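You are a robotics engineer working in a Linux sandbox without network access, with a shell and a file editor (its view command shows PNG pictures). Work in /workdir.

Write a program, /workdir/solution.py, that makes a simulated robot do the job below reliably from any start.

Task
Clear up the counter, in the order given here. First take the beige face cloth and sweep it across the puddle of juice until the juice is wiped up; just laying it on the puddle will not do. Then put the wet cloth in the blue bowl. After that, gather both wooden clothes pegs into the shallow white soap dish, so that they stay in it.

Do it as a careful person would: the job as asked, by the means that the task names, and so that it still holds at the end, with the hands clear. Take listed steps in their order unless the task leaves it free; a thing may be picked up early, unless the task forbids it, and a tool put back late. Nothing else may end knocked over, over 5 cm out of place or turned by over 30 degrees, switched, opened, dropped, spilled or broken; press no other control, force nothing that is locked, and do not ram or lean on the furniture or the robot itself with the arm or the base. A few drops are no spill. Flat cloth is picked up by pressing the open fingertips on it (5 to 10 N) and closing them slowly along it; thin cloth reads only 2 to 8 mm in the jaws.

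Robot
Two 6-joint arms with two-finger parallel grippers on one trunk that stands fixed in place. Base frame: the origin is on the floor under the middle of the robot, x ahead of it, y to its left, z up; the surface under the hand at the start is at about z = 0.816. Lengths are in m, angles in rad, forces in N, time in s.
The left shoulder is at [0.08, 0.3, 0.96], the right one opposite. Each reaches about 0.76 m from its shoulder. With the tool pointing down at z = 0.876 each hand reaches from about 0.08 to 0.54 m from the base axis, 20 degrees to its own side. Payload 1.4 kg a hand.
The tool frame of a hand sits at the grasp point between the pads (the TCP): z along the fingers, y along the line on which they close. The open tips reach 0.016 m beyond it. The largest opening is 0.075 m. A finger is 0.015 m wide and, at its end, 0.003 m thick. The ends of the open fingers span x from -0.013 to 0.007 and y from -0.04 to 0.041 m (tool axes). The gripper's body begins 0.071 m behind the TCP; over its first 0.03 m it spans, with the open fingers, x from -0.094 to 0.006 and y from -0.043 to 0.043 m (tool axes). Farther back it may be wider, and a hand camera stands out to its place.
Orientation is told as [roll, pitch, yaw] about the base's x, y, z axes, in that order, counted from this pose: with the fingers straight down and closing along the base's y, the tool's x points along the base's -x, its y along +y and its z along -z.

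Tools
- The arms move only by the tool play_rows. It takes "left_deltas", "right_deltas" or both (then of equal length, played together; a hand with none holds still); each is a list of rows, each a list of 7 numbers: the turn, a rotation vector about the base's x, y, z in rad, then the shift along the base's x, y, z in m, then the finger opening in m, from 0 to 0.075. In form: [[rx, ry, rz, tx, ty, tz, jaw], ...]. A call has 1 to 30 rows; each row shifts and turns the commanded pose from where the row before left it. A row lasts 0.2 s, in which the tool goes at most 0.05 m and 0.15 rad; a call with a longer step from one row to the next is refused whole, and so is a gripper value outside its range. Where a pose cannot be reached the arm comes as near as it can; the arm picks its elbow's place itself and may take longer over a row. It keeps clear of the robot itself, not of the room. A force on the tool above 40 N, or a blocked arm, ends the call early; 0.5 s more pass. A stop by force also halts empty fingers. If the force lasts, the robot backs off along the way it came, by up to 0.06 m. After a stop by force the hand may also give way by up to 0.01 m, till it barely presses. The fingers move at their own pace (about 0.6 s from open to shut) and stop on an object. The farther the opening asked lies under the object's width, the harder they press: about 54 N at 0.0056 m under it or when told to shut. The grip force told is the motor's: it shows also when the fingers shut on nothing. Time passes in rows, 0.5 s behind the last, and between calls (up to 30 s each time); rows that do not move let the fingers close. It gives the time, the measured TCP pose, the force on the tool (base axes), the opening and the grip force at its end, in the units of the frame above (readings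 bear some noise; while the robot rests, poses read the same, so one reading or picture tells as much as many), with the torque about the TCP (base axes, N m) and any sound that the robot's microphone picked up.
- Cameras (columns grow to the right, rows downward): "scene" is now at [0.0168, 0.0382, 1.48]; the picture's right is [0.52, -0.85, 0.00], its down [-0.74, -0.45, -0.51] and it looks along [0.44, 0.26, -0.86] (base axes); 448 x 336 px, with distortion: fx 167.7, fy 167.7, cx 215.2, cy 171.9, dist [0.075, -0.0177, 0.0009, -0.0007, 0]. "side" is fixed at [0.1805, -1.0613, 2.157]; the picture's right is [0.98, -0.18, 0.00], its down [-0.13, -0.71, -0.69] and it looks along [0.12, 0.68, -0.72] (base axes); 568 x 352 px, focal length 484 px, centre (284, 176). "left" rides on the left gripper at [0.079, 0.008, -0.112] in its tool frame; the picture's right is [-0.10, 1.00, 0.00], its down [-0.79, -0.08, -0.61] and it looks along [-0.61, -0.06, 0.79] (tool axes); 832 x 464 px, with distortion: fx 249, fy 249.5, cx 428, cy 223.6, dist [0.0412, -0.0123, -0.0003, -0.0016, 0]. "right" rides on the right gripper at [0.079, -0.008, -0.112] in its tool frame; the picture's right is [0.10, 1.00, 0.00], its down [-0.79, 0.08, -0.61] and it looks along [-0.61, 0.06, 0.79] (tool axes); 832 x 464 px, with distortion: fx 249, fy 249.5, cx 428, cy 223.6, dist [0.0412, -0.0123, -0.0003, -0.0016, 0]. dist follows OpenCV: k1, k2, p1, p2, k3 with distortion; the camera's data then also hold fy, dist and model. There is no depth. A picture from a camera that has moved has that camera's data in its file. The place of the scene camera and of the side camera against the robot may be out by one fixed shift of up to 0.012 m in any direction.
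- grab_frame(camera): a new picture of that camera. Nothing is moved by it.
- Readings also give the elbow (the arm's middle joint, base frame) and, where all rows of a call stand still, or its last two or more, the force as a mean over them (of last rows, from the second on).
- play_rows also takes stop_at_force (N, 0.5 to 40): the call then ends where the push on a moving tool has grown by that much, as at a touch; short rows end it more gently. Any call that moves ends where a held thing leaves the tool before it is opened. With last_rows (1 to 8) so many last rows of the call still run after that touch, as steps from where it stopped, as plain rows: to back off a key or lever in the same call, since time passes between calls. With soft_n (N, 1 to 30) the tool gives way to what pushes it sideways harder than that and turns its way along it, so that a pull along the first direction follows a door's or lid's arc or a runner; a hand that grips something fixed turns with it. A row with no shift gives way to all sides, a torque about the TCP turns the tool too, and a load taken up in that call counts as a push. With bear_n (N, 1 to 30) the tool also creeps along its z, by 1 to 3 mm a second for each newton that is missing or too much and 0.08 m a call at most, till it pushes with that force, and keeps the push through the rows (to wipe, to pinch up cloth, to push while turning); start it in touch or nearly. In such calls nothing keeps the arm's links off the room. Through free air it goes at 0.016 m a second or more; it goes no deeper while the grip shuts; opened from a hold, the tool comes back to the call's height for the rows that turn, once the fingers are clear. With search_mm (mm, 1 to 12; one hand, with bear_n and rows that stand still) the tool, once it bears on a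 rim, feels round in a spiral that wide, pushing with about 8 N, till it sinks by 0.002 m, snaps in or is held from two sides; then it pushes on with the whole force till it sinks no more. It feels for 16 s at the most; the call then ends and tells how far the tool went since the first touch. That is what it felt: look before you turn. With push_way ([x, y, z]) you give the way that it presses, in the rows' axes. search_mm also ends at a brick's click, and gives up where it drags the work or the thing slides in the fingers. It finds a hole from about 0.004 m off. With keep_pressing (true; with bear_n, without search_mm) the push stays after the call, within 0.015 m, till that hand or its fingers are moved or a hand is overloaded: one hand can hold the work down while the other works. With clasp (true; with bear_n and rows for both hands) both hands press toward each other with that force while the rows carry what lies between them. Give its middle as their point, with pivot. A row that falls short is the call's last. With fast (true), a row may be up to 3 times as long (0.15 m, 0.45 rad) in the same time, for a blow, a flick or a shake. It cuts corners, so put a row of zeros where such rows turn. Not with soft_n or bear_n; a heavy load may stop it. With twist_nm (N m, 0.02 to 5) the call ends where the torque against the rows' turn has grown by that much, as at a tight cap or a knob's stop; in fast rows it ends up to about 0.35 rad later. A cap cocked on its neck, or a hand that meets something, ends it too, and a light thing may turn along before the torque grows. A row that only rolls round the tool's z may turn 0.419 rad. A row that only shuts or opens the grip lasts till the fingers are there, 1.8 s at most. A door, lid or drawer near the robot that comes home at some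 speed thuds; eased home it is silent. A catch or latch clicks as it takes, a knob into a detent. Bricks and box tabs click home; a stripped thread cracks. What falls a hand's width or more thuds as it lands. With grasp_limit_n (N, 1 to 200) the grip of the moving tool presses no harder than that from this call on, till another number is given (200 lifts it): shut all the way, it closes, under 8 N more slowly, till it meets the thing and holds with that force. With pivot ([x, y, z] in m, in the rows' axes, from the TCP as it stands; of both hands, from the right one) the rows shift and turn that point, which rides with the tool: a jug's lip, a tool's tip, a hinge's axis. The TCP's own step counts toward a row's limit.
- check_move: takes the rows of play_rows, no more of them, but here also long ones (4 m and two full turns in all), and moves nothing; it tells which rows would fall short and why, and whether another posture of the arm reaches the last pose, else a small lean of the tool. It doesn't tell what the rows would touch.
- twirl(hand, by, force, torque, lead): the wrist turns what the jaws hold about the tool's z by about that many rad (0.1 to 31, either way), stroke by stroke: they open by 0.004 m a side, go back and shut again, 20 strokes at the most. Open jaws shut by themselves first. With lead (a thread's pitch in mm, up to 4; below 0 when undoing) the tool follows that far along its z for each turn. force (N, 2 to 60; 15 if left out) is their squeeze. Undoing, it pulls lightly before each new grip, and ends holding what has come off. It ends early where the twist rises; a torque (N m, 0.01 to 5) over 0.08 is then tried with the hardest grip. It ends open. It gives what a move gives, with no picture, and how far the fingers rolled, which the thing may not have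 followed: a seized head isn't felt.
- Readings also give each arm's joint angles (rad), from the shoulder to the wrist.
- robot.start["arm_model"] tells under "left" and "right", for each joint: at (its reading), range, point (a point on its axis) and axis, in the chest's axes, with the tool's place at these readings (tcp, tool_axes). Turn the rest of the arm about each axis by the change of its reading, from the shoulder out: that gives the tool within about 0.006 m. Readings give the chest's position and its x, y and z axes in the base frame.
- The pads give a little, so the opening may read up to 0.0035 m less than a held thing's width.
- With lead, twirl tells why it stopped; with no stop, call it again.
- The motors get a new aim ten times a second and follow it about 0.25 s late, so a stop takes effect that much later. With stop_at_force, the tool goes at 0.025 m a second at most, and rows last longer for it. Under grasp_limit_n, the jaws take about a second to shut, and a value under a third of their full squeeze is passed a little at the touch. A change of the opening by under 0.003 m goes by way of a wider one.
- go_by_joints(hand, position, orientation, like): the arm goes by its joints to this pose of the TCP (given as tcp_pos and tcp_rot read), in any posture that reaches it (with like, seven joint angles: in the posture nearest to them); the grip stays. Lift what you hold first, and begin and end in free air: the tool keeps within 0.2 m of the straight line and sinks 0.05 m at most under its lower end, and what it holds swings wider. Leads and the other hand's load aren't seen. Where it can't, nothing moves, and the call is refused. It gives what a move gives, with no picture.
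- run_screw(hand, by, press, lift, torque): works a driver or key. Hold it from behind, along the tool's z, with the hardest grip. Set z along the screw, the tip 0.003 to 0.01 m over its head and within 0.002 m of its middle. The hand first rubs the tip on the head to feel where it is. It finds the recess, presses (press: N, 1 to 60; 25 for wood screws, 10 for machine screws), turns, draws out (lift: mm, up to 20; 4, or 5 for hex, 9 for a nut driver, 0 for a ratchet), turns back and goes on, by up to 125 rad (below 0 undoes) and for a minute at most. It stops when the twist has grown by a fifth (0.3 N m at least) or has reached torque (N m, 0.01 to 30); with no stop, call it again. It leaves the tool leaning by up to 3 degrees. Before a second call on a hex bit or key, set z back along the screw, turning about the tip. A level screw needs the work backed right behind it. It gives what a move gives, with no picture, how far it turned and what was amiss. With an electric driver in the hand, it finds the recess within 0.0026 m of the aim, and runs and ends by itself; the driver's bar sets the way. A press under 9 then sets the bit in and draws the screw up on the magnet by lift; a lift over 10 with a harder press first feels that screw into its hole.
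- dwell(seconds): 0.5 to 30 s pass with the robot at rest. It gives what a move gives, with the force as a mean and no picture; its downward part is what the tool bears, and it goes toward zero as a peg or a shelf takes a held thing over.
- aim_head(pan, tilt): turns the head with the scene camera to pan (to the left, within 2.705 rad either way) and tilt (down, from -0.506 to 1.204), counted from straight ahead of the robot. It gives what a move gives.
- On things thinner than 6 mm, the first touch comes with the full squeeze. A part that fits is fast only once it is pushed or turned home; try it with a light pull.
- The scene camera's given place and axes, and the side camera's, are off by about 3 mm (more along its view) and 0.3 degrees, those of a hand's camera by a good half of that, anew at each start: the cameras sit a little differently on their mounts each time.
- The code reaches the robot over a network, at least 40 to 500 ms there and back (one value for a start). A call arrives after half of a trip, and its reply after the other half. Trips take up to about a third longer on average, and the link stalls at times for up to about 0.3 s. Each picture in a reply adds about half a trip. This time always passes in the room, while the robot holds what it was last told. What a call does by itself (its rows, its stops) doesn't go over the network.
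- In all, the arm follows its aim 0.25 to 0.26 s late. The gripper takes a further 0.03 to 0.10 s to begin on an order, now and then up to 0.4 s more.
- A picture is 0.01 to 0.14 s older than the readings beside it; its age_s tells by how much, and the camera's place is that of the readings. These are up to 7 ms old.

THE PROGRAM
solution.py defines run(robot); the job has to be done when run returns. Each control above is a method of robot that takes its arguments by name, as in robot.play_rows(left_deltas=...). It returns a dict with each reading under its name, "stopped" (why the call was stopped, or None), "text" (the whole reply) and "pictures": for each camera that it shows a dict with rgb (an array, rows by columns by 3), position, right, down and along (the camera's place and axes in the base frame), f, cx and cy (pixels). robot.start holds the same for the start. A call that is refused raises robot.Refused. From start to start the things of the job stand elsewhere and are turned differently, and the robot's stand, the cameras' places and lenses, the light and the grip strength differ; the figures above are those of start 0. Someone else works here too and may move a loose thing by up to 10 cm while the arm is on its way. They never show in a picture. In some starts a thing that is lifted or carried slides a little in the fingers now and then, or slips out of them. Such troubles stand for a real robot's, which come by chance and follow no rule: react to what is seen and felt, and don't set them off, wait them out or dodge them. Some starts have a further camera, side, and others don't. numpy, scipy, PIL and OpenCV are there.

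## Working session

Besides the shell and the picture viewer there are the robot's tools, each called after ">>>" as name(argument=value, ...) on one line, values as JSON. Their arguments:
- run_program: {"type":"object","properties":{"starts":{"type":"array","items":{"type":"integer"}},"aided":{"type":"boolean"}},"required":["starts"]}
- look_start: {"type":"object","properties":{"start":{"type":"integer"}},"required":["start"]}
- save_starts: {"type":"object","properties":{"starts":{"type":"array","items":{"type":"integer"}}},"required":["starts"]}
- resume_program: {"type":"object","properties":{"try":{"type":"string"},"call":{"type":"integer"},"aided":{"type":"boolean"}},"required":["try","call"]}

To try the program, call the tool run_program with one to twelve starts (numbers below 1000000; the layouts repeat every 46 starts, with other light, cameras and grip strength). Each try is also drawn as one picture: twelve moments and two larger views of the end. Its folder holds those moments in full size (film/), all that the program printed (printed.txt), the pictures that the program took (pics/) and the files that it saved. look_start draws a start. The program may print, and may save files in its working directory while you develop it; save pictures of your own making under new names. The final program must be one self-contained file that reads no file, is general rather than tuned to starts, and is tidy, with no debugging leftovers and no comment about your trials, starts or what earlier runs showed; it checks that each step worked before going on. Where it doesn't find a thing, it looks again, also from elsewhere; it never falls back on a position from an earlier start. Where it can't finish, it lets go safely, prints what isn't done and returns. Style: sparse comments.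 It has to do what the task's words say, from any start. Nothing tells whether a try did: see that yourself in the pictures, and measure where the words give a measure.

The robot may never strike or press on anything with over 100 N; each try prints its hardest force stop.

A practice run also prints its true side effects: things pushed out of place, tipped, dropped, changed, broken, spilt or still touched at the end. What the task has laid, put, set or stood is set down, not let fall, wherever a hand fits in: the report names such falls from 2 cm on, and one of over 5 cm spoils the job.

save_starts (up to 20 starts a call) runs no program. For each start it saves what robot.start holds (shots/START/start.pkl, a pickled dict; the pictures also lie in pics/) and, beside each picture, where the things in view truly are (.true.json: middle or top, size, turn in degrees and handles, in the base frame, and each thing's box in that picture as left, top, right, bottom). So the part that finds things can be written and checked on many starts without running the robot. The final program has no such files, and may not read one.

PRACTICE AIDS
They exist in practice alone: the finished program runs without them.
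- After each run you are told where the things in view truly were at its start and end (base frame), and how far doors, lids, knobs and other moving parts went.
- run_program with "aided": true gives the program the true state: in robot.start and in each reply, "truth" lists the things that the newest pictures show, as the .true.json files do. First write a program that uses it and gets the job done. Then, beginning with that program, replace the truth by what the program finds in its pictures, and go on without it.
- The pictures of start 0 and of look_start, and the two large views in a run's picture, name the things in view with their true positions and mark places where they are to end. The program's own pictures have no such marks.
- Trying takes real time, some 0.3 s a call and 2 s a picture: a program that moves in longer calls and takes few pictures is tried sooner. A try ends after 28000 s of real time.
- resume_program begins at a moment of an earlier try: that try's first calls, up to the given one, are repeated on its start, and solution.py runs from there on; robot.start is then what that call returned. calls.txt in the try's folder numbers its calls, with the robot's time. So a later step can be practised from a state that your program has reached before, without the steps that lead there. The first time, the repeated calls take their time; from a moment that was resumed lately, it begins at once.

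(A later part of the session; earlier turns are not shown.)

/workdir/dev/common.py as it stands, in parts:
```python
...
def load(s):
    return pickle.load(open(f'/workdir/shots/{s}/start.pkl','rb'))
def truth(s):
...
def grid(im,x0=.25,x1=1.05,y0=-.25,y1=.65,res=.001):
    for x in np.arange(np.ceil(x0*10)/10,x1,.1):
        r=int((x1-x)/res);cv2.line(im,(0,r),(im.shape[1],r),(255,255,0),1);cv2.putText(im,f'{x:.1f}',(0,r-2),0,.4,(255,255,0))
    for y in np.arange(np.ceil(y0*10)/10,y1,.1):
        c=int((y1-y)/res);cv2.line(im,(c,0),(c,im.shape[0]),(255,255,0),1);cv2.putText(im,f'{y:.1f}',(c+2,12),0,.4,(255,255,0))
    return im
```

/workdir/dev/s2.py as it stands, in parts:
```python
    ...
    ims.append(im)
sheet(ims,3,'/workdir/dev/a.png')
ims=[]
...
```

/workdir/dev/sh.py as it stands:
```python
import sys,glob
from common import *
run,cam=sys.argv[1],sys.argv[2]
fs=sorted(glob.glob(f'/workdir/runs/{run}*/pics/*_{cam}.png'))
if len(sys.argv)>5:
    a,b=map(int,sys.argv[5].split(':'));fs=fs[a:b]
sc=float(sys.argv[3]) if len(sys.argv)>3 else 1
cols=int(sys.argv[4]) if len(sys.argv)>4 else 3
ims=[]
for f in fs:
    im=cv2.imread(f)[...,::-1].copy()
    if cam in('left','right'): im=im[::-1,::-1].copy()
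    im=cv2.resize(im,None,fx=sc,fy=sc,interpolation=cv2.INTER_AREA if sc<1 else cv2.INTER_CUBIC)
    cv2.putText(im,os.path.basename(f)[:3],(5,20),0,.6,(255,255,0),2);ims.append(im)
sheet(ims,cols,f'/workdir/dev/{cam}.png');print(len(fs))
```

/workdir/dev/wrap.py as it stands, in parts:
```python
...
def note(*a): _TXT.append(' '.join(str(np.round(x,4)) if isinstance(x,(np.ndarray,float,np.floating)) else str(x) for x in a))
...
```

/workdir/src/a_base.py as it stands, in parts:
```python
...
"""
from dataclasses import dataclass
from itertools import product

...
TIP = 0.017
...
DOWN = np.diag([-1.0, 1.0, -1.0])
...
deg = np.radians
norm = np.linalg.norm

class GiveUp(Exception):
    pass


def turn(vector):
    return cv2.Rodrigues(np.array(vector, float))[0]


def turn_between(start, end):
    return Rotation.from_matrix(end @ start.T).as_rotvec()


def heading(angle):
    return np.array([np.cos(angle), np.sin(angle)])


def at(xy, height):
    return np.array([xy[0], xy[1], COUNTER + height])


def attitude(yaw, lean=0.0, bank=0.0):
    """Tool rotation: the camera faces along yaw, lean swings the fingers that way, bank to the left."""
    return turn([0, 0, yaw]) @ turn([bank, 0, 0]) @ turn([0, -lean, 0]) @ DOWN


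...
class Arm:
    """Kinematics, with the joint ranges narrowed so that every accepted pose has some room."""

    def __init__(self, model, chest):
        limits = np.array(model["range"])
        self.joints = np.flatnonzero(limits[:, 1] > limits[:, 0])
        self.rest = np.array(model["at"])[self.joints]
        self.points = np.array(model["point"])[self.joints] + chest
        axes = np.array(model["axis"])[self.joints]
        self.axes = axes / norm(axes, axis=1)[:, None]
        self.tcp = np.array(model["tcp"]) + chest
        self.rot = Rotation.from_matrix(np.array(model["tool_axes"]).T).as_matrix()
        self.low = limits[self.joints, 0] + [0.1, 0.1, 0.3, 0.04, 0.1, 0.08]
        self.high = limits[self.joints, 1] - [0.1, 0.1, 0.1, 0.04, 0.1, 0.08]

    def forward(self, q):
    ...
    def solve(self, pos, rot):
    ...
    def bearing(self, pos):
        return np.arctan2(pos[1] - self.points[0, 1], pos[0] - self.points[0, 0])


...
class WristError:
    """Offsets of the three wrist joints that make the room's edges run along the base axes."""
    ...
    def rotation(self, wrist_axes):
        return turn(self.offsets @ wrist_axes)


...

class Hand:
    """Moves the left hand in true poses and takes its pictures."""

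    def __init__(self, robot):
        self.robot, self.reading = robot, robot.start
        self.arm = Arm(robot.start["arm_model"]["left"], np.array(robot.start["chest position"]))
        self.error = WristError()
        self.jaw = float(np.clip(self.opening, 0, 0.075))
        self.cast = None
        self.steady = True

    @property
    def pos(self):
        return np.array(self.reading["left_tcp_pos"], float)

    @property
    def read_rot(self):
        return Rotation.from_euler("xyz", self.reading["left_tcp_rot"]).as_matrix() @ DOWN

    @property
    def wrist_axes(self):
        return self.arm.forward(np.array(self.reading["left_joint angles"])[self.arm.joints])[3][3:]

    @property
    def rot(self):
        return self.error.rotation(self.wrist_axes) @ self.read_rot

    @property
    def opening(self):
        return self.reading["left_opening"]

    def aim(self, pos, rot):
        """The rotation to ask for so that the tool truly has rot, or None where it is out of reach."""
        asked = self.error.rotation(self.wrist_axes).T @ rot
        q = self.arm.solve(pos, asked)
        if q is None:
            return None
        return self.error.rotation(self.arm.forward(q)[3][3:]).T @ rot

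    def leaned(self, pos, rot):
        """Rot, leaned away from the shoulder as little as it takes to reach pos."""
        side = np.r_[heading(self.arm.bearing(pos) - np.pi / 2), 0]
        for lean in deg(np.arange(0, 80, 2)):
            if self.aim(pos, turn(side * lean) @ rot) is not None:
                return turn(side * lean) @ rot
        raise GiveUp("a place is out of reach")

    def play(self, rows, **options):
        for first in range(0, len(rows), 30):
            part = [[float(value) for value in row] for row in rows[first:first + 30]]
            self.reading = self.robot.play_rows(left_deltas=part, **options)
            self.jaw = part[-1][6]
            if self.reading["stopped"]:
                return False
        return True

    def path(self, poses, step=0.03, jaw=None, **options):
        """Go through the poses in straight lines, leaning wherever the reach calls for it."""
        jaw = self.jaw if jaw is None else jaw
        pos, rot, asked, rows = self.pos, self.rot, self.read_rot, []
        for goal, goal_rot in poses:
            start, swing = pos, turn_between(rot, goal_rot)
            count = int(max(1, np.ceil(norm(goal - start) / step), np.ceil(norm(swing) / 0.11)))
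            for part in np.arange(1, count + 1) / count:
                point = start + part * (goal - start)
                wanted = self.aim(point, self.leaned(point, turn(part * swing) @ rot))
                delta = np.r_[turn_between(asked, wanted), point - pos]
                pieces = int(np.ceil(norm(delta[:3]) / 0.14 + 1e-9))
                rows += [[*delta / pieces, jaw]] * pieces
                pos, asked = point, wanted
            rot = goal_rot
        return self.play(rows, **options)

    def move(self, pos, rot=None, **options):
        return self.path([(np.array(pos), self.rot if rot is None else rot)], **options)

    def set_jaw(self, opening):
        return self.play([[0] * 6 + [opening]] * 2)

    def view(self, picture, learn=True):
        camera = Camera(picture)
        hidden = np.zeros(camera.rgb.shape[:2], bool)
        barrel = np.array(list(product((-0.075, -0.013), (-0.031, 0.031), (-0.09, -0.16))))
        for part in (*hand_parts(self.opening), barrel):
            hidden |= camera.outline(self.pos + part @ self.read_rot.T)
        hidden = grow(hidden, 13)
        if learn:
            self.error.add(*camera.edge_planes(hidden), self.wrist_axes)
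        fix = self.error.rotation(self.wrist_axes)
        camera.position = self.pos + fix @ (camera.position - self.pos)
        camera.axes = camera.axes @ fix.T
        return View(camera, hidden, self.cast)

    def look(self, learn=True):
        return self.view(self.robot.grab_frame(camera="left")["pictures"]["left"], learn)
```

```bash
cd /workdir && cat > dev/e5.py <<'E'


def run(robot):
    h=Hand(robot);h.view(robot.start['pictures']['left'])
    def pic(*c):
        for x in c: robot.grab_frame(camera=x)
    def wait(t):
        h.reading=robot.dwell(seconds=t)
    h.move(h.pos+[0,0,.06],jaw=0)
    h.move([.385,.22,1.08],attitude(0,deg(18)));h.look()
    h.move([.52,.3,1.05],attitude(0,deg(30)));h.look();note(np.degrees(h.error.offsets))
    R=attitude(0,deg(22));y=.265
    for z in (.06,TIP+.002):
        h.move(at([.52,y],.07),R,step=.02);wait(1)
        h.move(at([.52,y],z),R,step=.01);wait(1);pic('left','side')
        h.move(at([.52,y],.07),R,step=.02);wait(1)
        h.move(at([.615,y],.07),R,step=.02);wait(1)
        h.move(at([.615,y],z),R,step=.01);pic('left','side');wait(2);pic('left','side')
        h.move(at([.52,y],z),R,step=.01);pic('left','side')
        wait(.5);wait(.5);wait(2);pic('left','side')
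    h.move(at([.52,y],.1),R,step=.02)
E
cat src/a_base.py dev/e5.py dev/wrap.py > solution.py
```

```text
(no output)
```

>>> run_program(starts=[6], aided=true)

```text
start 6: the program ran to its end; ended at 57 s after 54 calls; force stops 0; side effects: none; picture: runs/009_start6/film.png
truly, at the start (base frame, m): face cloth middle [0.765, 0.278, 0.82]; small plastic bowl middle [0.508, -0.031, 0.852], turned 85.0 degrees; clothes peg middle [0.466, 0.155, 0.821], turned 87.0 degrees; soap dish middle [0.515, 0.372, 0.828], turned -68.0 degrees; clothes peg middle [0.4, 0.211, 0.821], turned 88.0 degrees; top towel drawer middle [0.593, 0.194, 0.657], slid to 0.0 (shut 0.0, open 0.4); nail brush middle [0.73, 0.08, 0.833], turned -5.0 degrees; sponge middle [0.73, -0.03, 0.832]; left cupboard door middle [0.409, -0.291, 0.443], turned to 0.0 degrees (shut 0.0, open 95.0)
truly, at the end (base frame, m): face cloth middle [0.765, 0.278, 0.82]; small plastic bowl middle [0.508, -0.031, 0.852], turned 85.0 degrees; clothes peg middle [0.466, 0.155, 0.821], turned 87.0 degrees; soap dish middle [0.515, 0.372, 0.828], turned -68.0 degrees; clothes peg middle [0.4, 0.211, 0.821], turned 88.0 degrees; top towel drawer middle [0.593, 0.194, 0.657], slid to 0.0 (shut 0.0, open 0.4); nail brush middle [0.73, 0.08, 0.833], turned -5.0 degrees; sponge middle [0.73, -0.03, 0.832]; left cupboard door middle [0.409, -0.291, 0.443], turned to 0.0 degrees (shut 0.0, open 95.0); scrubbing brush middle [0.89, 0.023, 0.858], turned -85.0 degrees
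truly, parts that move: top towel drawer slides from 0 (shut) to 400 (open) mm: 0 at the start, 0 to 0 on the way, 0 at the end; left cupboard door turns from 0 (shut) to 95 (open) degrees: 0 at the start, 0 to 0 on the way, 0 at the end; shower gel bottle flip lid turns from 0 (shut) to 150 (open) degrees: -0 at the start, -0 to -0 on the way, -0 at the end; second towel drawer slides from 0 (shut) to 400 (open) mm: 0 at the start, 0 to 0 on the way, 0 at the end
```

```bash
cd /workdir && cat > dev/jl.py <<'E'
import pickle,sys,glob,numpy as np
np.set_printoptions(precision=3,suppress=True,linewidth=200)
L=pickle.load(open(glob.glob(f'/workdir/runs/{sys.argv[1]}*/log.pkl')[0],'rb'))
a,b=map(int,sys.argv[2].split(':'))
for i,(n,k,r) in list(enumerate(L))[a:b]:
    if 'left_tcp_pos' in r:
        d=np.array(k.get('left_deltas',[[0]*7]))
        print(i,r['time_s'],np.array(r['left_tcp_pos']),round(np.degrees(r['left_tcp_rot'][1])),np.array(r['left_joint angles'])[[1,3,4]],'F',np.array(r['left_wrist_force'])[[0,2]],len(d),d[:,[1,3,5]].sum(0))
    else: print(i,'pic',end='; ')
E
python3 dev/jl.py 009 5:60; cd dev; python3 sh.py 009 left .5 5 3:13
```

```text
5 pic; 6 8.2 [0.522 0.266 0.891] -19 [0.646 1.318 0.853] F [0.3 2.3] 9 [ 0.151  0.005 -0.171]
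7 9.8 [0.522 0.265 0.889] -19 [0.649 1.316 0.855] F [-2.7 -0.1] 1 [0 0 0]
8 10.8 [0.52  0.265 0.879] -18 [0.66  1.344 0.826] F [1.4 1.9] 2 [ 0.009 -0.002 -0.013]
9 12.3 [0.52  0.265 0.878] -18 [0.66  1.344 0.826] F [0.6 2.4] 1 [0 0 0]
10 pic; 11 pic; 12 13.2 [0.518 0.265 0.879] -18 [0.66 1.34 0.84] F [-4.4 -1.4] 1 [ 0.    -0.     0.008]
13 14.8 [0.518 0.265 0.879] -18 [0.66  1.339 0.84 ] F [-4.4 -0.6] 1 [0 0 0]
14 16.8 [0.608 0.263 0.874] -19 [1.239 0.295 1.276] F [ 5.1 -2.2] 5 [-0.079  0.097  0.007]
15 18.4 [0.613 0.264 0.876] -20 [1.236 0.295 1.257] F [ 4.1 -1.9] 1 [0 0 0]
16 19.5 [0.623 0.264 0.901] -26 [1.066 0.548 1.075] F [-9.6 -1.6] 1 [-0.029  0.002  0.   ]
17 pic; 18 pic; 19 22.2 [0.619 0.264 0.893] -24 [1.084 0.541 1.093] F [-12.9  -2.4] 1 [0 0 0]
20 pic; 21 pic; 22 25.3 [0.514 0.269 0.859] -16 [0.698 1.354 0.822] F [ 1.4 -1.8] 11 [ 0.111 -0.099 -0.017]
23 pic; 24 pic; 25 26.5 [0.514 0.27  0.857] -15 [0.698 1.36  0.822] F [-2.8 -2.5] 1 [0 0 0]
26 27.6 [0.514 0.27  0.858] -15 [0.698 1.358 0.822] F [-3.8 -3.5] 1 [0 0 0]
27 30.1 [0.514 0.269 0.858] -15 [0.698 1.358 0.822] F [-2.4 -2.5] 1 [0 0 0]
28 pic; 29 pic; 30 31.2 [0.523 0.265 0.887] -19 [0.654 1.318 0.845] F [ 5.3 -2.5] 2 [-0.047  0.006  0.028]
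31 32.8 [0.524 0.265 0.887] -19 [0.654 1.318 0.845] F [ 1.  -1.8] 1 [0 0 0]
32 34.6 [0.524 0.264 0.851] -20 [0.675 1.433 0.691] F [1.2 1.5] 6 [ 0.012 -0.004 -0.052]
33 36.2 [0.524 0.264 0.851] -20 [0.675 1.435 0.691] F [-0.1  2.1] 1 [0 0 0]
34 pic; 35 pic; 36 37.5 [0.516 0.265 0.87 ] -17 [0.675 1.347 0.834] F [ 6.6 -0.8] 2 [ 0.028 -0.004  0.035]
37 39.1 [0.516 0.266 0.87 ] -17 [0.675 1.347 0.834] F [ 1.2 -1.8] 1 [0 0 0]
38 41.0 [0.613 0.26  0.887] -21 [1.222 0.281 1.269] F [ 3.9 -1.5] 6 [-0.096  0.099  0.016]
39 42.6 [0.616 0.261 0.884] -22 [1.23  0.274 1.258] F [ 4.1 -1.5] 1 [0 0 0]
40 44.3 [0.623 0.265 0.857] -23 [1.114 0.623 0.997] F [-12.1  -0.5] 5 [ 0.032 -0.001 -0.049]
41 pic; 42 pic; 43 47.0 [0.614 0.266 0.845] -21 [1.14  0.613 1.03 ] F [-8.  -2.3] 1 [0 0 0]
44 pic; 45 pic; 46 50.0 [0.521 0.267 0.828] -18 [0.723 1.443 0.668] F [-4.2 -1.2] 10 [ 0.047 -0.094 -0.01 ]
47 pic; 48 pic; 49 51.2 [0.521 0.267 0.828] -18 [0.723 1.443 0.668] F [ 1.7 -2.3] 1 [0 0 0]
50 52.2 [0.521 0.267 0.828] -18 [0.723 1.443 0.668] F [ 1.8 -2. ] 1 [0 0 0]
51 54.8 [0.521 0.267 0.829] -18 [0.721 1.443 0.668] F [ 1.6 -1.3] 1 [0 0 0]
52 pic; 53 pic; 54 56.6 [0.519 0.267 0.915] -18 [0.639 1.23  0.963] F [-4.6 -3.4] 5 [-0.004 -0.001  0.087]
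10
```

View /workdir/dev/left.png

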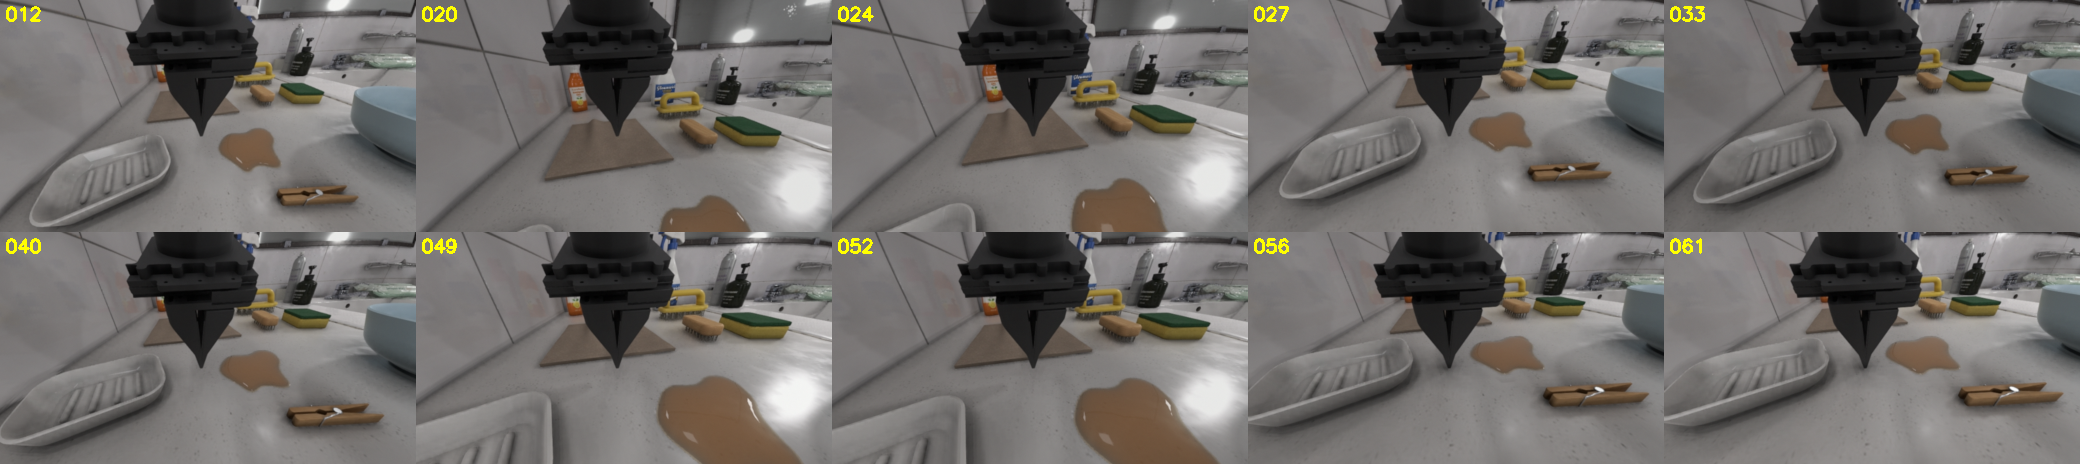

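```bash
cd /workdir && cat > dev/e6.py <<'E'


def run(robot):
    h=Hand(robot)
    def pic(*c):
        for x in c: robot.grab_frame(camera=x)
    row=[0.02/11,0.056/11,0,-0.108/11,0,0,0]
    pic('left')
    for n in (3,3,3,2):
        h.play([row]*n);pic('left','side')
    for t in (.5,.5,2):
        h.reading=robot.dwell(seconds=t)
    pic('left','side')
    h.play([[0,0,0,0,0,.01,0]]*3);pic('left','side')
E
cat src/a_base.py dev/e6.py dev/wrap.py > solution.py
```

```text
(no output)
```

>>> resume_program(try="008_start6", call=26, aided=true)

```text
start 6: the program ran to its end; ended at 43 s after 21 calls; force stops 0; side effects: flannel is still touched; picture: runs/010_start6/film.png
truly, at the start (base frame, m): face cloth middle [0.765, 0.278, 0.82]; small plastic bowl middle [0.508, -0.031, 0.852], turned 85.0 degrees; clothes peg middle [0.466, 0.155, 0.821], turned 87.0 degrees; soap dish middle [0.515, 0.372, 0.828], turned -68.0 degrees; clothes peg middle [0.4, 0.211, 0.821], turned 88.0 degrees; top towel drawer middle [0.593, 0.194, 0.657], slid to 0.0 (shut 0.0, open 0.4); nail brush middle [0.73, 0.08, 0.833], turned -5.0 degrees; sponge middle [0.73, -0.03, 0.832]; left cupboard door middle [0.409, -0.291, 0.443], turned to 0.0 degrees (shut 0.0, open 95.0)
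truly, at the end (base frame, m): face cloth middle [0.584, 0.193, 0.832]; small plastic bowl middle [0.508, -0.031, 0.852], turned 85.0 degrees; clothes peg middle [0.466, 0.155, 0.821], turned 87.0 degrees; soap dish middle [0.515, 0.372, 0.828], turned -68.0 degrees; clothes peg middle [0.4, 0.211, 0.821], turned 88.0 degrees; top towel drawer middle [0.593, 0.194, 0.657], slid to 0.0 (shut 0.0, open 0.4); nail brush middle [0.73, 0.08, 0.833], turned -5.0 degrees; sponge middle [0.73, -0.03, 0.832]; scrubbing brush middle [0.89, 0.023, 0.858], turned -85.0 degrees; second towel drawer middle [0.592, 0.194, 0.444], slid to 0.0 (shut 0.0, open 0.4); left cupboard door middle [0.409, -0.291, 0.443], turned to 0.0 degrees (shut 0.0, open 95.0)
truly, parts that move: top towel drawer slides from 0 (shut) to 400 (open) mm: 0 at the start, 0 to 0 on the way, 0 at the end; left cupboard door turns from 0 (shut) to 95 (open) degrees: 0 at the start, 0 to 0 on the way, 0 at the end; shower gel bottle flip lid turns from 0 (shut) to 150 (open) degrees: -0 at the start, -0 to -0 on the way, -0 at the end; conditioner bottle flip lid turns from 0 (shut) to 150 (open) degrees: -0 at the start, -0 to -0 on the way, -0 at the end; cream cleaner flip lid turns from 0 (shut) to 150 (open) degrees: -0 at the start, -0 to -0 on the way, -0 at the end; spray bottle trigger turns from 0 (shut) to 20 (open) degrees: -0 at the start, -0 to -0 on the way, -0 at the end; second towel drawer slides from 0 (shut) to 400 (open) mm: 0 at the start, 0 to 0 on the way, 0 at the end
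```

```bash
cd /workdir && python3 dev/jl.py 010 0:60; cd dev; python3 sh.py 010 left .5 4 0:13; ls ../runs/010*/pics | head -40
```

```text
0 31.3 [0.624 0.186 0.84 ] -23 [1.306 0.312 1.126] F [-1.9  3.8] 1 [0 0 0]
1 pic; 2 32.6 [0.635 0.181 0.874] -33 [1.002 0.817 0.754] F [5.3 6.8] 3 [ 0.015 -0.029  0.   ]
3 pic; 4 pic; 5 34.0 [0.639 0.177 0.914] -41 [0.827 1.044 0.552] F [ 0.4 10.9] 3 [ 0.015 -0.029  0.   ]
6 pic; 7 pic; 8 35.4 [0.59  0.182 0.875] -34 [0.754 1.269 0.536] F [6.1 5.8] 3 [ 0.015 -0.029  0.   ]
9 pic; 10 pic; 11 36.6 [0.539 0.188 0.842] -25 [0.716 1.422 0.578] F [1.2 1.2] 2 [ 0.01 -0.02  0.  ]
12 pic; 13 pic; 14 37.9 [0.535 0.188 0.843] -24 [0.716 1.412 0.606] F [-0.6  3. ] 1 [0 0 0]
15 38.9 [0.535 0.188 0.843] -24 [0.716 1.412 0.606] F [-1.6  2.7] 1 [0 0 0]
16 41.5 [0.535 0.188 0.843] -24 [0.716 1.41  0.607] F [-0.8  3.4] 1 [0 0 0]
17 pic; 18 pic; 19 42.8 [0.515 0.19  0.85 ] -18 [0.714 1.367 0.75 ] F [-0.8 -1.4] 3 [0.   0.   0.03]
20 pic; 21 pic; 7
033_left.json
033_left.png
035_left.json
035_left.png
036_side.json
036_side.png
038_left.json
038_left.png
039_side.json
039_side.png
042_left.json
042_left.png
043_side.json
043_side.png
045_left.json
045_left.png
046_side.json
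046_side.png
051_left.json
051_left.png
052_side.json
052_side.png
054_left.json
054_left.png
055_side.json
055_side.png
```

View /workdir/dev/left.png

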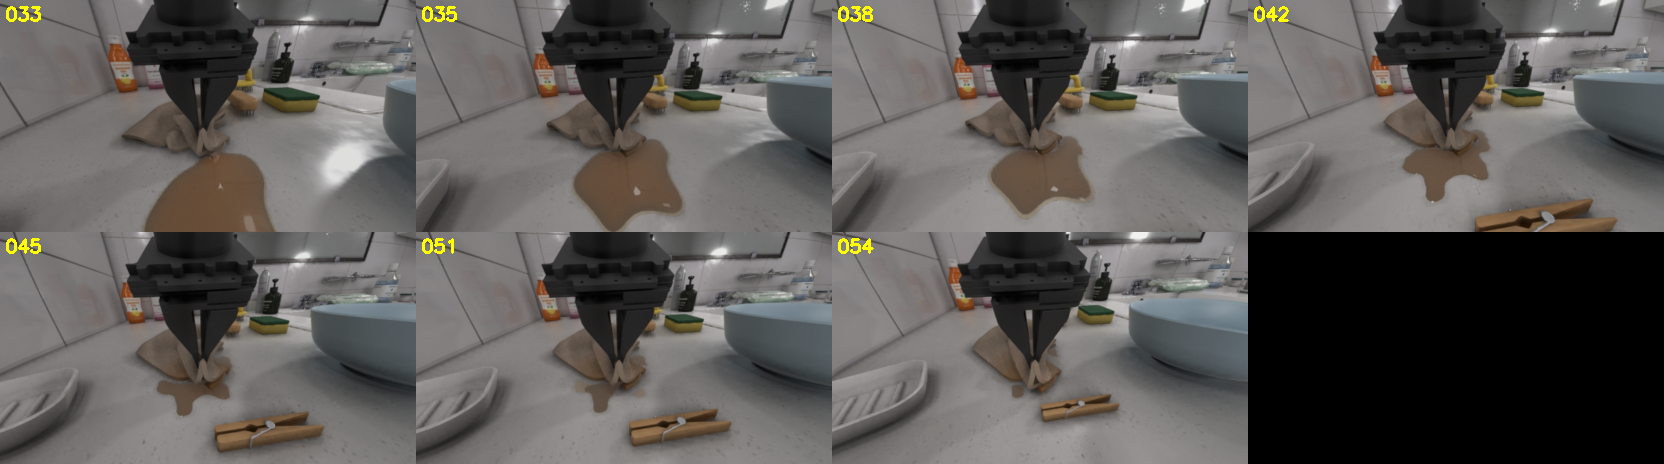

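```bash
cd /workdir && cat > dev/lag.py <<'E'
import pickle,sys,glob
exec(open('/workdir/src/a_base.py').read())
np.set_printoptions(precision=3,suppress=True,linewidth=200)
import matplotlib;matplotlib.use('Agg');import matplotlib.pyplot as plt
runs=sys.argv[1:]
fig,ax=plt.subplots(len(runs),6,figsize=(18,2.6*len(runs)),squeeze=False)
for ri,run in enumerate(runs):
    L=pickle.load(open(glob.glob(f'/workdir/runs/{run}*/log.pkl')[0],'rb'))
    s=L[0][-1];A=Arm(s['arm_model']['left'],np.array(s['chest position']));A.low[2]=.05;A.high+=.03
    rr=lambda r:(np.array(r['left_tcp_pos']),Rotation.from_euler('xyz',r['left_tcp_rot']).as_matrix()@DOWN)
    p,R=rr(s);qr0=A.solve(p,R);D=[]
    for e in L[1:]:
        if len(e)<3 or e[0]!='play_rows' or 'left_deltas' not in e[1]: continue
        n,k,r=e
        for row in k['left_deltas']: p=p+row[3:6];R=turn(row[:3])@R
        qc=A.solve(p,R);qr=A.solve(*rr(r))
        if qc is None or qr is None: continue
        if r['left_tcp_pos'][2]>.85: D.append((qr-qr0,qc-qr,qr[2]))
        qr0=qr
    for j in range(6):
        ax[ri,j].scatter([np.arcsinh(d[0][j]/.02) for d in D],[d[1][j] for d in D],c=[d[2] for d in D],vmin=.3,vmax=1.8);ax[ri,j].grid();ax[ri,j].set_title(f'{run} j{j}')
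plt.tight_layout();plt.savefig('/workdir/dev/a.png',dpi=90)
E
python3 dev/lag.py 008_start6 008_start7 009
```

```text
Traceback (most recent call last):
  File "/workdir/dev/lag.py", line 4, in <module>
    import matplotlib;matplotlib.use('Agg');import matplotlib.pyplot as plt
    ^^^^^^^^^^^^^^^^^
ModuleNotFoundError: No module named 'matplotlib'
```

View /workdir/dev/a.png

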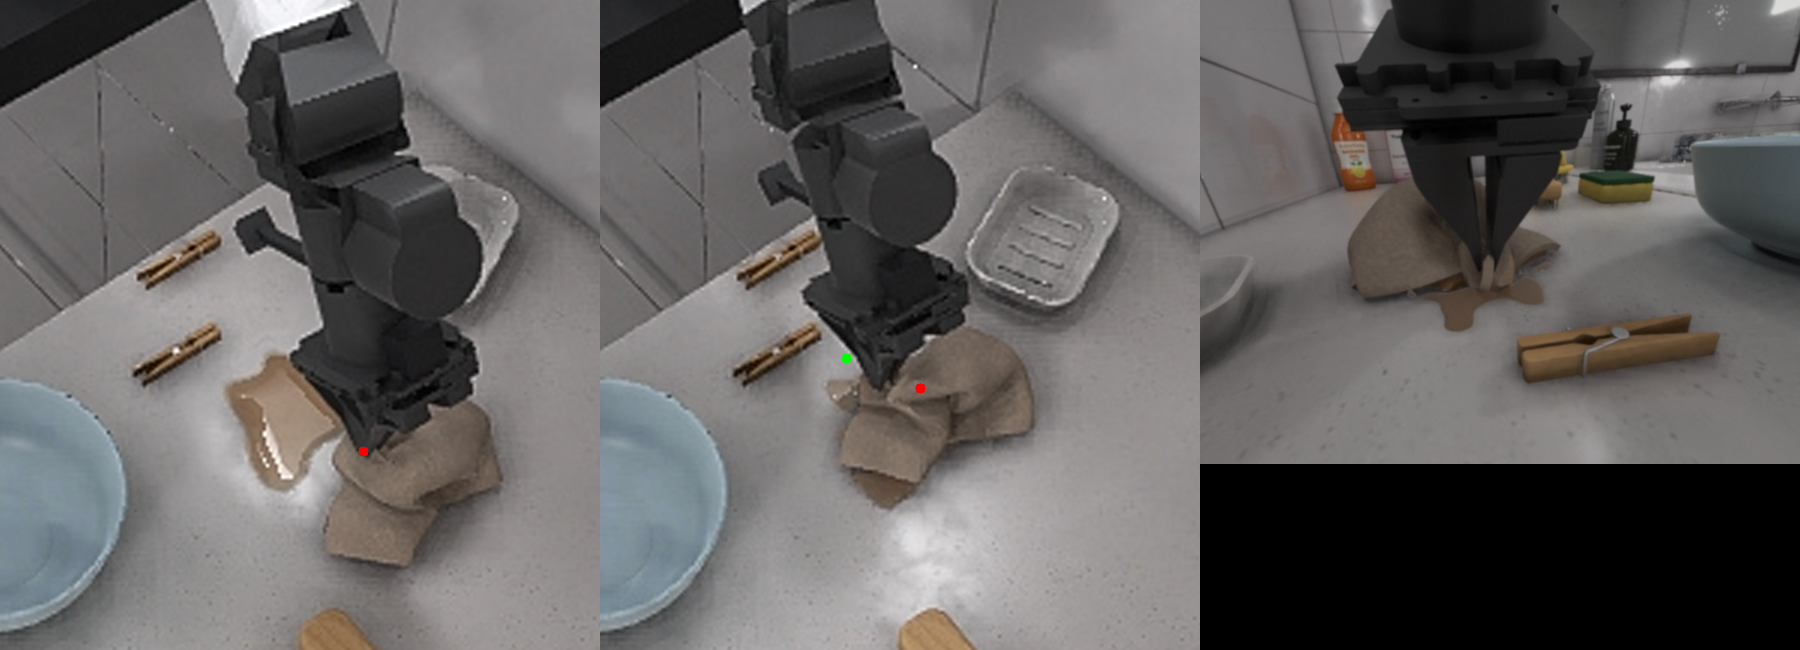

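```bash
cd /workdir && cat > dev/e7.py <<'E'


def run(robot):
    h=Hand(robot);rng=np.random.default_rng(1)
    p,R=h.pos,h.read_rot
    h.arm.low[2]=.9
    for i in range(45):
        while True:
            if i%3==0:
                g=np.array([rng.uniform(.38,.56),rng.uniform(.12,.36),rng.uniform(.93,1.0)]);G=attitude(rng.uniform(-.7,.7),rng.uniform(0,.5))
            else:
                g=p+rng.normal(size=3)*(.02 if i%3==1 else .005);G=turn(rng.normal(size=3)*.01)@R
            if g[2]>.915 and h.arm.solve(g,G) is not None: break
        d=np.r_[turn_between(R,G),g-p];n=int(max(np.ceil(norm(d[:3])/.1),np.ceil(norm(d[3:])/.02)))
        h.play([[*d/n,0]]*n);p,R=g,G
        if i%9==0: h.play([[0]*7]*2)
E
cat src/a_base.py dev/e7.py dev/wrap.py > solution.py
cat > dev/lag.py <<'E'
import pickle,sys,glob
exec(open('/workdir/src/a_base.py').read())
np.set_printoptions(precision=0,suppress=True,linewidth=200)
def data(f):
    L=pickle.load(open(f,'rb'))
    s=L[0][-1];A=Arm(s['arm_model']['left'],np.array(s['chest position']));A.low[2]=.05;A.high+=.03
    rr=lambda r:(np.array(r['left_tcp_pos']),Rotation.from_euler('xyz',r['left_tcp_rot']).as_matrix()@DOWN)
    p,R=rr(s);qr0=A.solve(p,R);qc0=qr0;D=[]
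    for n,k,r in L[1:]:
        if n!='play_rows': continue
        for row in k['left_deltas']: p=p+row[3:6];R=turn(row[:3])@R
        qc=A.solve(p,R);qr=A.solve(*rr(r))
        D.append((qc-qc0,qr-qr0,qc-qr,np.r_[rr(r)[0]-p,0,0,0],qr));qr0=qr;qc0=qc
    return np.array(D)
if __name__=='__main__':
  for f in sorted(glob.glob(f'/workdir/runs/{sys.argv[1]}*/log.pkl')):
    D=data(f)*1e3;print(f,'xyz err mean',D[:,3,:3].mean(0),'sd',D[:,3,:3].std(0))
    for j in range(6):
        up=D[:,1,j]>15;dn=D[:,1,j]<-15
        print(j,'up %.0f+-%.0f  down %.0f+-%.0f'%(D[up,2,j].mean(),D[up,2,j].std(),D[dn,2,j].mean(),D[dn,2,j].std()),end=' | ')
    print()
  for d in D[:22]: print(d[0],d[1],d[2],d[3,:3])
E
```

```text
(no output)
```

>>> run_program(starts=[6,7,14], aided=true)

```text
start 6: the program ran to its end; ended at 63 s after 50 calls; force stops 0; side effects: none; picture: runs/011_start6/film.png
truly, at the start (base frame, m): face cloth middle [0.765, 0.278, 0.82]; small plastic bowl middle [0.508, -0.031, 0.852], turned 85.0 degrees; clothes peg middle [0.466, 0.155, 0.821], turned 87.0 degrees; soap dish middle [0.515, 0.372, 0.828], turned -68.0 degrees; clothes peg middle [0.4, 0.211, 0.821], turned 88.0 degrees; top towel drawer middle [0.593, 0.194, 0.657], slid to 0.0 (shut 0.0, open 0.4); nail brush middle [0.73, 0.08, 0.833], turned -5.0 degrees; sponge middle [0.73, -0.03, 0.832]; left cupboard door middle [0.409, -0.291, 0.443], turned to 0.0 degrees (shut 0.0, open 95.0)
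truly, at the end (base frame, m): face cloth middle [0.765, 0.278, 0.82]; small plastic bowl middle [0.508, -0.031, 0.852], turned 85.0 degrees; clothes peg middle [0.466, 0.155, 0.821], turned 87.0 degrees; soap dish middle [0.515, 0.372, 0.828], turned -68.0 degrees; clothes peg middle [0.4, 0.211, 0.821], turned 88.0 degrees; nail brush middle [0.73, 0.08, 0.833], turned -5.0 degrees; sponge middle [0.73, -0.03, 0.832]; top towel drawer middle [0.593, 0.194, 0.657], slid to 0.0 (shut 0.0, open 0.4); scrubbing brush middle [0.89, 0.023, 0.858], turned -85.0 degrees; left cupboard door middle [0.409, -0.291, 0.443], turned to 0.0 degrees (shut 0.0, open 95.0)
truly, parts that move: top towel drawer slides from 0 (shut) to 400 (open) mm: 0 at the start, 0 to 0 on the way, 0 at the end; left cupboard door turns from 0 (shut) to 95 (open) degrees: 0 at the start, 0 to 0 on the way, 0 at the end

start 7: the program ran to its end; ended at 67 s after 50 calls; force stops 0; side effects: none; picture: runs/011_start7/film.png
truly, at the start (base frame, m): face cloth middle [0.765, 0.328, 0.82]; small plastic bowl middle [0.519, -0.015, 0.852], turned -67.0 degrees; clothes peg middle [0.457, 0.227, 0.821], turned 88.0 degrees; soap dish middle [0.563, 0.373, 0.828], turned -152.0 degrees; clothes peg middle [0.548, 0.16, 0.821], turned -18.0 degrees; top towel drawer middle [0.593, 0.244, 0.657], slid to 0.0 (shut 0.0, open 0.4); nail brush middle [0.73, 0.13, 0.833], turned -5.0 degrees; sponge middle [0.73, 0.02, 0.832]; left cupboard door middle [0.409, -0.241, 0.443], turned to 0.0 degrees (shut 0.0, open 95.0)
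truly, at the end (base frame, m): face cloth middle [0.765, 0.328, 0.82]; small plastic bowl middle [0.519, -0.015, 0.852], turned -67.0 degrees; clothes peg middle [0.457, 0.227, 0.821], turned 88.0 degrees; soap dish middle [0.563, 0.373, 0.828], turned -152.0 degrees; clothes peg middle [0.548, 0.16, 0.821], turned -18.0 degrees; nail brush middle [0.73, 0.13, 0.833], turned -5.0 degrees; sponge middle [0.73, 0.02, 0.832]; top towel drawer middle [0.593, 0.244, 0.657], slid to 0.0 (shut 0.0, open 0.4); scrubbing brush middle [0.89, 0.073, 0.858], turned -85.0 degrees; left cupboard door middle [0.409, -0.241, 0.443], turned to 0.0 degrees (shut 0.0, open 95.0)
truly, parts that move: top towel drawer slides from 0 (shut) to 400 (open) mm: 0 at the start, 0 to 0 on the way, 0 at the end; left cupboard door turns from 0 (shut) to 95 (open) degrees: 0 at the start, 0 to 0 on the way, 0 at the end

start 14: the program ran to its end; ended at 78 s after 50 calls; force stops 0; side effects: none; picture: runs/011_start14/film.png
truly, at the start (base frame, m): face cloth middle [0.765, 0.278, 0.82]; small plastic bowl middle [0.51, -0.093, 0.852], turned -45.0 degrees; clothes peg middle [0.429, 0.173, 0.821], turned -164.0 degrees; soap dish middle [0.446, 0.352, 0.828], turned 3.0 degrees; clothes peg middle [0.42, 0.105, 0.821], turned 87.0 degrees; top towel drawer middle [0.593, 0.194, 0.657], slid to 0.0 (shut 0.0, open 0.4); nail brush middle [0.73, 0.08, 0.833], turned -5.0 degrees; sponge middle [0.73, -0.03, 0.832]; left cupboard door middle [0.409, -0.291, 0.443], turned to 0.0 degrees (shut 0.0, open 95.0)
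truly, at the end (base frame, m): face cloth middle [0.765, 0.278, 0.82]; small plastic bowl middle [0.51, -0.093, 0.852], turned -45.0 degrees; clothes peg middle [0.429, 0.173, 0.821], turned -164.0 degrees; soap dish middle [0.446, 0.352, 0.828], turned 3.0 degrees; clothes peg middle [0.42, 0.105, 0.821], turned 87.0 degrees; nail brush middle [0.73, 0.08, 0.833], turned -5.0 degrees; sponge middle [0.73, -0.03, 0.832]; top towel drawer middle [0.593, 0.194, 0.657], slid to 0.0 (shut 0.0, open 0.4); scrubbing brush middle [0.89, 0.023, 0.858], turned -85.0 degrees; left cupboard door middle [0.409, -0.291, 0.443], turned to 0.0 degrees (shut 0.0, open 95.0)
truly, parts that move: top towel drawer slides from 0 (shut) to 400 (open) mm: 0 at the start, 0 to 0 on the way, 0 at the end; left cupboard door turns from 0 (shut) to 95 (open) degrees: 0 at the start, 0 to 0 on the way, 0 at the end
```

```bash
cd /workdir && python3 dev/lag.py 011
```

```text
/workdir/runs/011_start14/log.pkl xyz err mean [-0. -1. -0.] sd [3. 2. 3.]
0 up 4+-2  down -7+-8 | 1 up 13+-5  down -10+-8 | 2 up 4+-6  down -12+-7 | 3 up 8+-4  down -2+-4 | 4 up 9+-3  down 5+-12 | 5 up 5+-3  down -6+-4 | 
/workdir/runs/011_start6/log.pkl xyz err mean [-1. -2. -0.] sd [4. 4. 3.]
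0 up -0+-2  down -7+-11 | 1 up 13+-6  down -6+-8 | 2 up -0+-7  down -15+-9 | 3 up 8+-7  down 0+-5 | 4 up 4+-2  down 13+-29 | 5 up 5+-2  down -9+-13 | 
/workdir/runs/011_start7/log.pkl xyz err mean [-1. -1. -1.] sd [2. 1. 3.]
0 up 2+-2  down -6+-3 | 1 up 12+-4  down -11+-8 | 2 up 6+-8  down -13+-9 | 3 up 7+-6  down -4+-6 | 4 up 7+-2  down -6+-2 | 5 up 4+-2  down -7+-3 | 
[-131.  128. -439.  173.   82.  494.] [-128.  120. -434.  173.   76.  493.] [-3.  8. -5.  0.  7.  1.] [-1. -2.  2.]
[0. 0. 0. 0. 0. 0.] [-1. -1.  0. -1. -2. -1.] [-2.  8. -5.  1.  9.  2.] [-1. -2.  2.]
[  29.   44. -117.   78.    8.   28.] [  21.   34. -100.   66.    4.   25.] [  5.  18. -22.  12.  12.   6.] [-2.  0.  2.]
[  7.  20. -29.  16.  -3.   8.] [ 11.  13. -17.   6.   3.  10.] [  2.  24. -33.  23.   6.   4.] [-2. -0.  2.]
[393. -56. 101. -32.   6. 116.] [393. -37.  82. -11.   2. 119.] [  2.   5. -15.   2.   9.   1.] [-3.  0. -1.]
[ -17.   41. -237.  190.   -9.    5.] [ -11.   28. -229.  182.   -2.    3.] [ -4.  18. -23.  10.   2.   3.] [-3. -1.  2.]
[-16.   5.   4. -12. -18. -13.] [-15.   1.   1. -12.  -7.  -4.] [ -5.  22. -20.  10.  -9.  -6.] [-2. -0.  4.]
[-247. -239.  566. -513.   93. -193.] [-249. -212.  547. -500.   81. -193.] [-3. -5. -2. -3.  3. -6.] [-1. -2. -3.]
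[  37.   35. -110.   88.    3.   27.] [ 31.   5. -88.  69.  -0.  14.] [  3.  25. -24.  16.   6.   7.] [-2.  1.  4.]
[ -2.  20.  -5. -15.  -3.   2.] [  1.  35. -19.   4.   0.   4.] [  1.  10. -10.  -3.   3.   5.] [-3.  0.  1.]
[-106.  128. -201.   78. -288. -902.] [ -98.  129. -203.   74. -276. -886.] [ -6.   9.  -7.   2. -10. -11.] [-1. -2.  2.]
[0. 0. 0. 0. 0. 0.] [-1. -0. -0. -0. -0.  0.] [ -5.  10.  -7.   2.  -9. -11.] [-1. -1.  2.]
[  79.   69. -130.   50.   32.   65.] [  74.   68. -130.   51.   19.   50.] [-0. 10. -7.  1.  4.  4.] [-1. -1.  3.]
[ -4.   3. -22.   4.  -5.  -4.] [ -2.   5. -23.   4.  -2.  -1.] [-3.  9. -5.  1.  2.  1.] [-1. -2.  2.]
[ 242. -157.  167. -108.   53.  243.] [ 238. -130.  157. -102.   48.  242.] [  2. -18.   5.  -5.   7.   2.] [ 0. -0. -7.]
[-40.  65. -50.  -8. -15. -32.] [-36.  37. -32. -11.  -3. -26.] [ -2.  10. -13.  -3.  -5.  -4.] [-4.  0.  0.]
[ -8.  33. -52.  31. -16. -26.] [ -9.  33. -56.  22. -17. -26.] [ -2.  10. -10.   7.  -4.  -4.] [-1. -0.  2.]
[-331. -138.  293.  206.   73. -269.] [-326. -114.  270.  215.   60. -261.] [ -6. -14.  13.  -2.   8. -12.] [ 3. -4. -2.]
[ 11.  11. -84.  73.   0.   4.] [  5.   3. -67.  73.   2.  -0.] [ 0. -6. -4. -2.  7. -7.] [-1. -2. -3.]
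[ 21. -11.   2.  -8.  14.  -4.] [19. -5.  2. -4. 13. -5.] [  2. -12.  -4.  -5.   7.  -6.] [-2. -1. -5.]
[ 320.  127.  -86. -132.  -23.  278.] [ 320.  103.  -83. -124.  -13.  267.] [  2.  12.  -7. -13.  -3.   6.] [-4.  2.  3.]
[0. 0. 0. 0. 0. 0.] [ 0.  0. -1.  1.  0.  0.] [  1.  12.  -6. -14.  -3.   5.] [-4.  2.  3.]
```

```bash
cd /workdir && python3 - <<'E'
s=open('src/a_base.py').read()
s=s.replace("from dataclasses import dataclass\n","")
s=s.replace("[0.1, 0.1, 0.3, 0.04, 0.1, 0.08]","[0.1, 0.1, 0.65, 0.04, 0.1, 0.08]")
s=s.replace('''    """Kinematics, with the joint ranges narrowed so that every accepted pose has some room."""''','''    """Kinematics with narrowed joint ranges: a nearly straight elbow makes the readings unreliable."""''')
a=s.index("class Hand:");b=s.index("    def view(self, picture")
s=s[:a]+'''class Hand:
    """Moves the left hand in true poses and takes its pictures."""

    def __init__(self, robot):
        self.robot, self.reading = robot, robot.start
        self.arm = Arm(robot.start["arm_model"]["left"], np.array(robot.start["chest position"]))
        self.error = WristError()
        self.target, self.target_rot = self.pos, self.read_rot
        self.jaw = float(np.clip(self.opening, 0, 0.075))
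        self.cast = None

    @property
    def pos(self):
        return np.array(self.reading["left_tcp_pos"], float)

    @property
    def read_rot(self):
        return Rotation.from_euler("xyz", self.reading["left_tcp_rot"]).as_matrix() @ DOWN

    @property
    def fix(self):
        return self.error.rotation(self.wrist_axes)

    @property
    def wrist_axes(self):
        return self.arm.forward(np.array(self.reading["left_joint angles"])[self.arm.joints])[3][3:]

    @property
    def rot(self):
        return self.fix @ self.read_rot

    @property
    def opening(self):
        return self.reading["left_opening"]

    def aim(self, pos, rot):
        """The rotation to ask for so that the tool truly has rot, or None where it is out of reach."""
        q = self.arm.solve(pos, self.fix.T @ rot)
        return None if q is None else self.error.rotation(self.arm.forward(q)[3][3:]).T @ rot

    def leaned(self, pos, rot):
        """Rot, leaned away from the shoulder as little as it takes to reach pos."""
        side = np.r_[heading(self.arm.bearing(pos) - np.pi / 2), 0]
        for lean in deg(np.arange(0, 80, 2)):
            if self.aim(pos, turn(side * lean) @ rot) is not None:
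                return turn(side * lean) @ rot
        raise Setback("a place is out of reach")

    def play(self, rows, **options):
        for first in range(0, len(rows), 30):
            part = [[float(value) for value in row] for row in rows[first:first + 30]]
            self.reading = self.robot.play_rows(left_deltas=part, **options)
            self.jaw = part[-1][6]
            if self.reading["stopped"]:
                self.target, self.target_rot = self.pos, self.read_rot
                raise Setback(f"a move was cut short ({self.reading['stopped']})")
            for row in part:
                self.target, self.target_rot = self.target + row[3:6], turn(row[:3]) @ self.target_rot

    def path(self, poses, step=0.025, jaw=None):
        """Go through the poses in straight lines, leaning wherever the reach calls for it."""
        jaw = self.jaw if jaw is None else jaw
        pos, rot, asked, rows = self.target, self.fix @ self.target_rot, self.target_rot, []
        for goal, goal_rot in poses:
            start, swing = pos, turn_between(rot, goal_rot)
            count = int(max(1, np.ceil(norm(goal - start) / step), np.ceil(norm(swing) / 0.11)))
            for part in np.arange(1, count + 1) / count:
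                point = start + part * (goal - start)
                wanted = self.aim(point, self.leaned(point, turn(part * swing) @ rot))
                delta = np.r_[turn_between(asked, wanted), point - pos]
                pieces = int(norm(delta[:3]) / 0.14) + 1
                rows += [[*delta / pieces, jaw]] * pieces
                pos, asked = point, wanted
            rot = goal_rot
        self.play(rows)

    def move(self, pos, rot=None, **options):
        self.path([(np.array(pos), self.fix @ self.target_rot if rot is None else rot)], **options)

    def shift(self, offset, step=0.01):
        count = int(norm(offset) / step) + 1
        self.play([[0, 0, 0, *np.array(offset) / count, self.jaw]] * count)

    def settle(self, pos, tolerance=0.003):
        """Take up what the soft joints leave between the tool and pos."""
        for _ in range(3):
            if norm(pos - self.pos) > tolerance:
                self.shift(np.clip(pos - self.pos, -0.012, 0.012))

    def set_jaw(self, *openings):
        self.play([[0] * 6 + [opening] for opening in openings])

'''+s[b:]
s=s.replace("        fix = self.error.rotation(self.wrist_axes)\n        camera.position","        fix = self.fix\n        camera.position")
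s=s.replace("class GiveUp(Exception):\n    pass","class Setback(Exception):\n    pass")
open('src/a_base.py','w').write(s)
E
cat > dev/e8.py <<'E'


def run(robot):
    h=Hand(robot);h.view(robot.start['pictures']['left'])
    T=robot.start['truth']
    h.move(h.pos+[0,0,.06],jaw=0)
    h.move([.385,.22,1.08],attitude(0,deg(18)));h.look()
    h.reading=robot.aim_head(pan=.3,tilt=.95);robot.grab_frame(camera='scene')
    h.move([.50,.3,1.03],attitude(0,deg(32)));h.look()
    d=np.array([t for t in T if t['name']=='soap dish'][0]['centre'])
    h.move(at(d[:2]+[-.07,-.07],.15),attitude(0,deg(5)));h.look()
    h.move(at(d[:2]+[-.0,-.02],.09),attitude(0,deg(10)));h.look()
    h.move(at([.42,.05],.24),attitude(-.3,deg(15)));h.look()
    note(np.degrees(h.error.offsets))
E
cat src/a_base.py dev/e8.py dev/wrap.py > solution.py
python3 - <<'E'
import sys;sys.path.insert(0,'/workdir/dev')
from common import *
R=[]
for s in range(46):
    t=truth(s);c=np.array(t['face cloth'][0]['centre']);wall=c[1]+.2
    d=t['soap dish'][0];b=np.array(t['small plastic bowl'][0]['centre'])
    ps=[]
    for p in t['clothes peg']:
        x,y=p['centre'][:2];be=np.degrees(np.arctan2(y-.3,x-.06))
        ps.append('r%.2f rel%3d wall%.2f bowl%.2f dish%.2f'%(np.hypot(x-.06,y-.3),abs((p['yaw']-be+90)%180-90),wall-y,np.hypot(x-b[0],y-b[1]),np.hypot(x-d['centre'][0],y-d['centre'][1])))
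        R.append((np.hypot(x-.06,y-.3),wall-y,np.hypot(x-b[0],y-b[1]),np.hypot(x-d['centre'][0],y-d['centre'][1]),s,abs((p['yaw']-be+90)%180-90)))
R=np.array(R);np.set_printoptions(precision=3,suppress=True)
print('far',R[np.argsort(-R[:,0])[:6]][:,[4,0,5]]);print('wall',R[np.argsort(R[:,1])[:5]][:,[4,1]]);print('bowl',R[np.argsort(R[:,2])[:5]][:,[4,2]]);print('dish',R[np.argsort(R[:,3])[:5]][:,[4,3]])
E
```

```text
far [[ 7.     0.508  1.993]
 [16.     0.501  0.123]
 [41.     0.498 26.11 ]
 [ 3.     0.48  24.408]
 [34.     0.468 12.697]
 [42.     0.466 61.964]]
wall [[28.     0.149]
 [18.     0.174]
 [ 4.     0.175]
 [16.     0.178]
 [33.     0.18 ]]
bowl [[33.     0.121]
 [31.     0.122]
 [ 1.     0.133]
 [ 4.     0.133]
 [44.     0.133]]
dish [[34.     0.095]
 [13.     0.11 ]
 [28.     0.11 ]
 [ 5.     0.117]
 [20.     0.118]]
```

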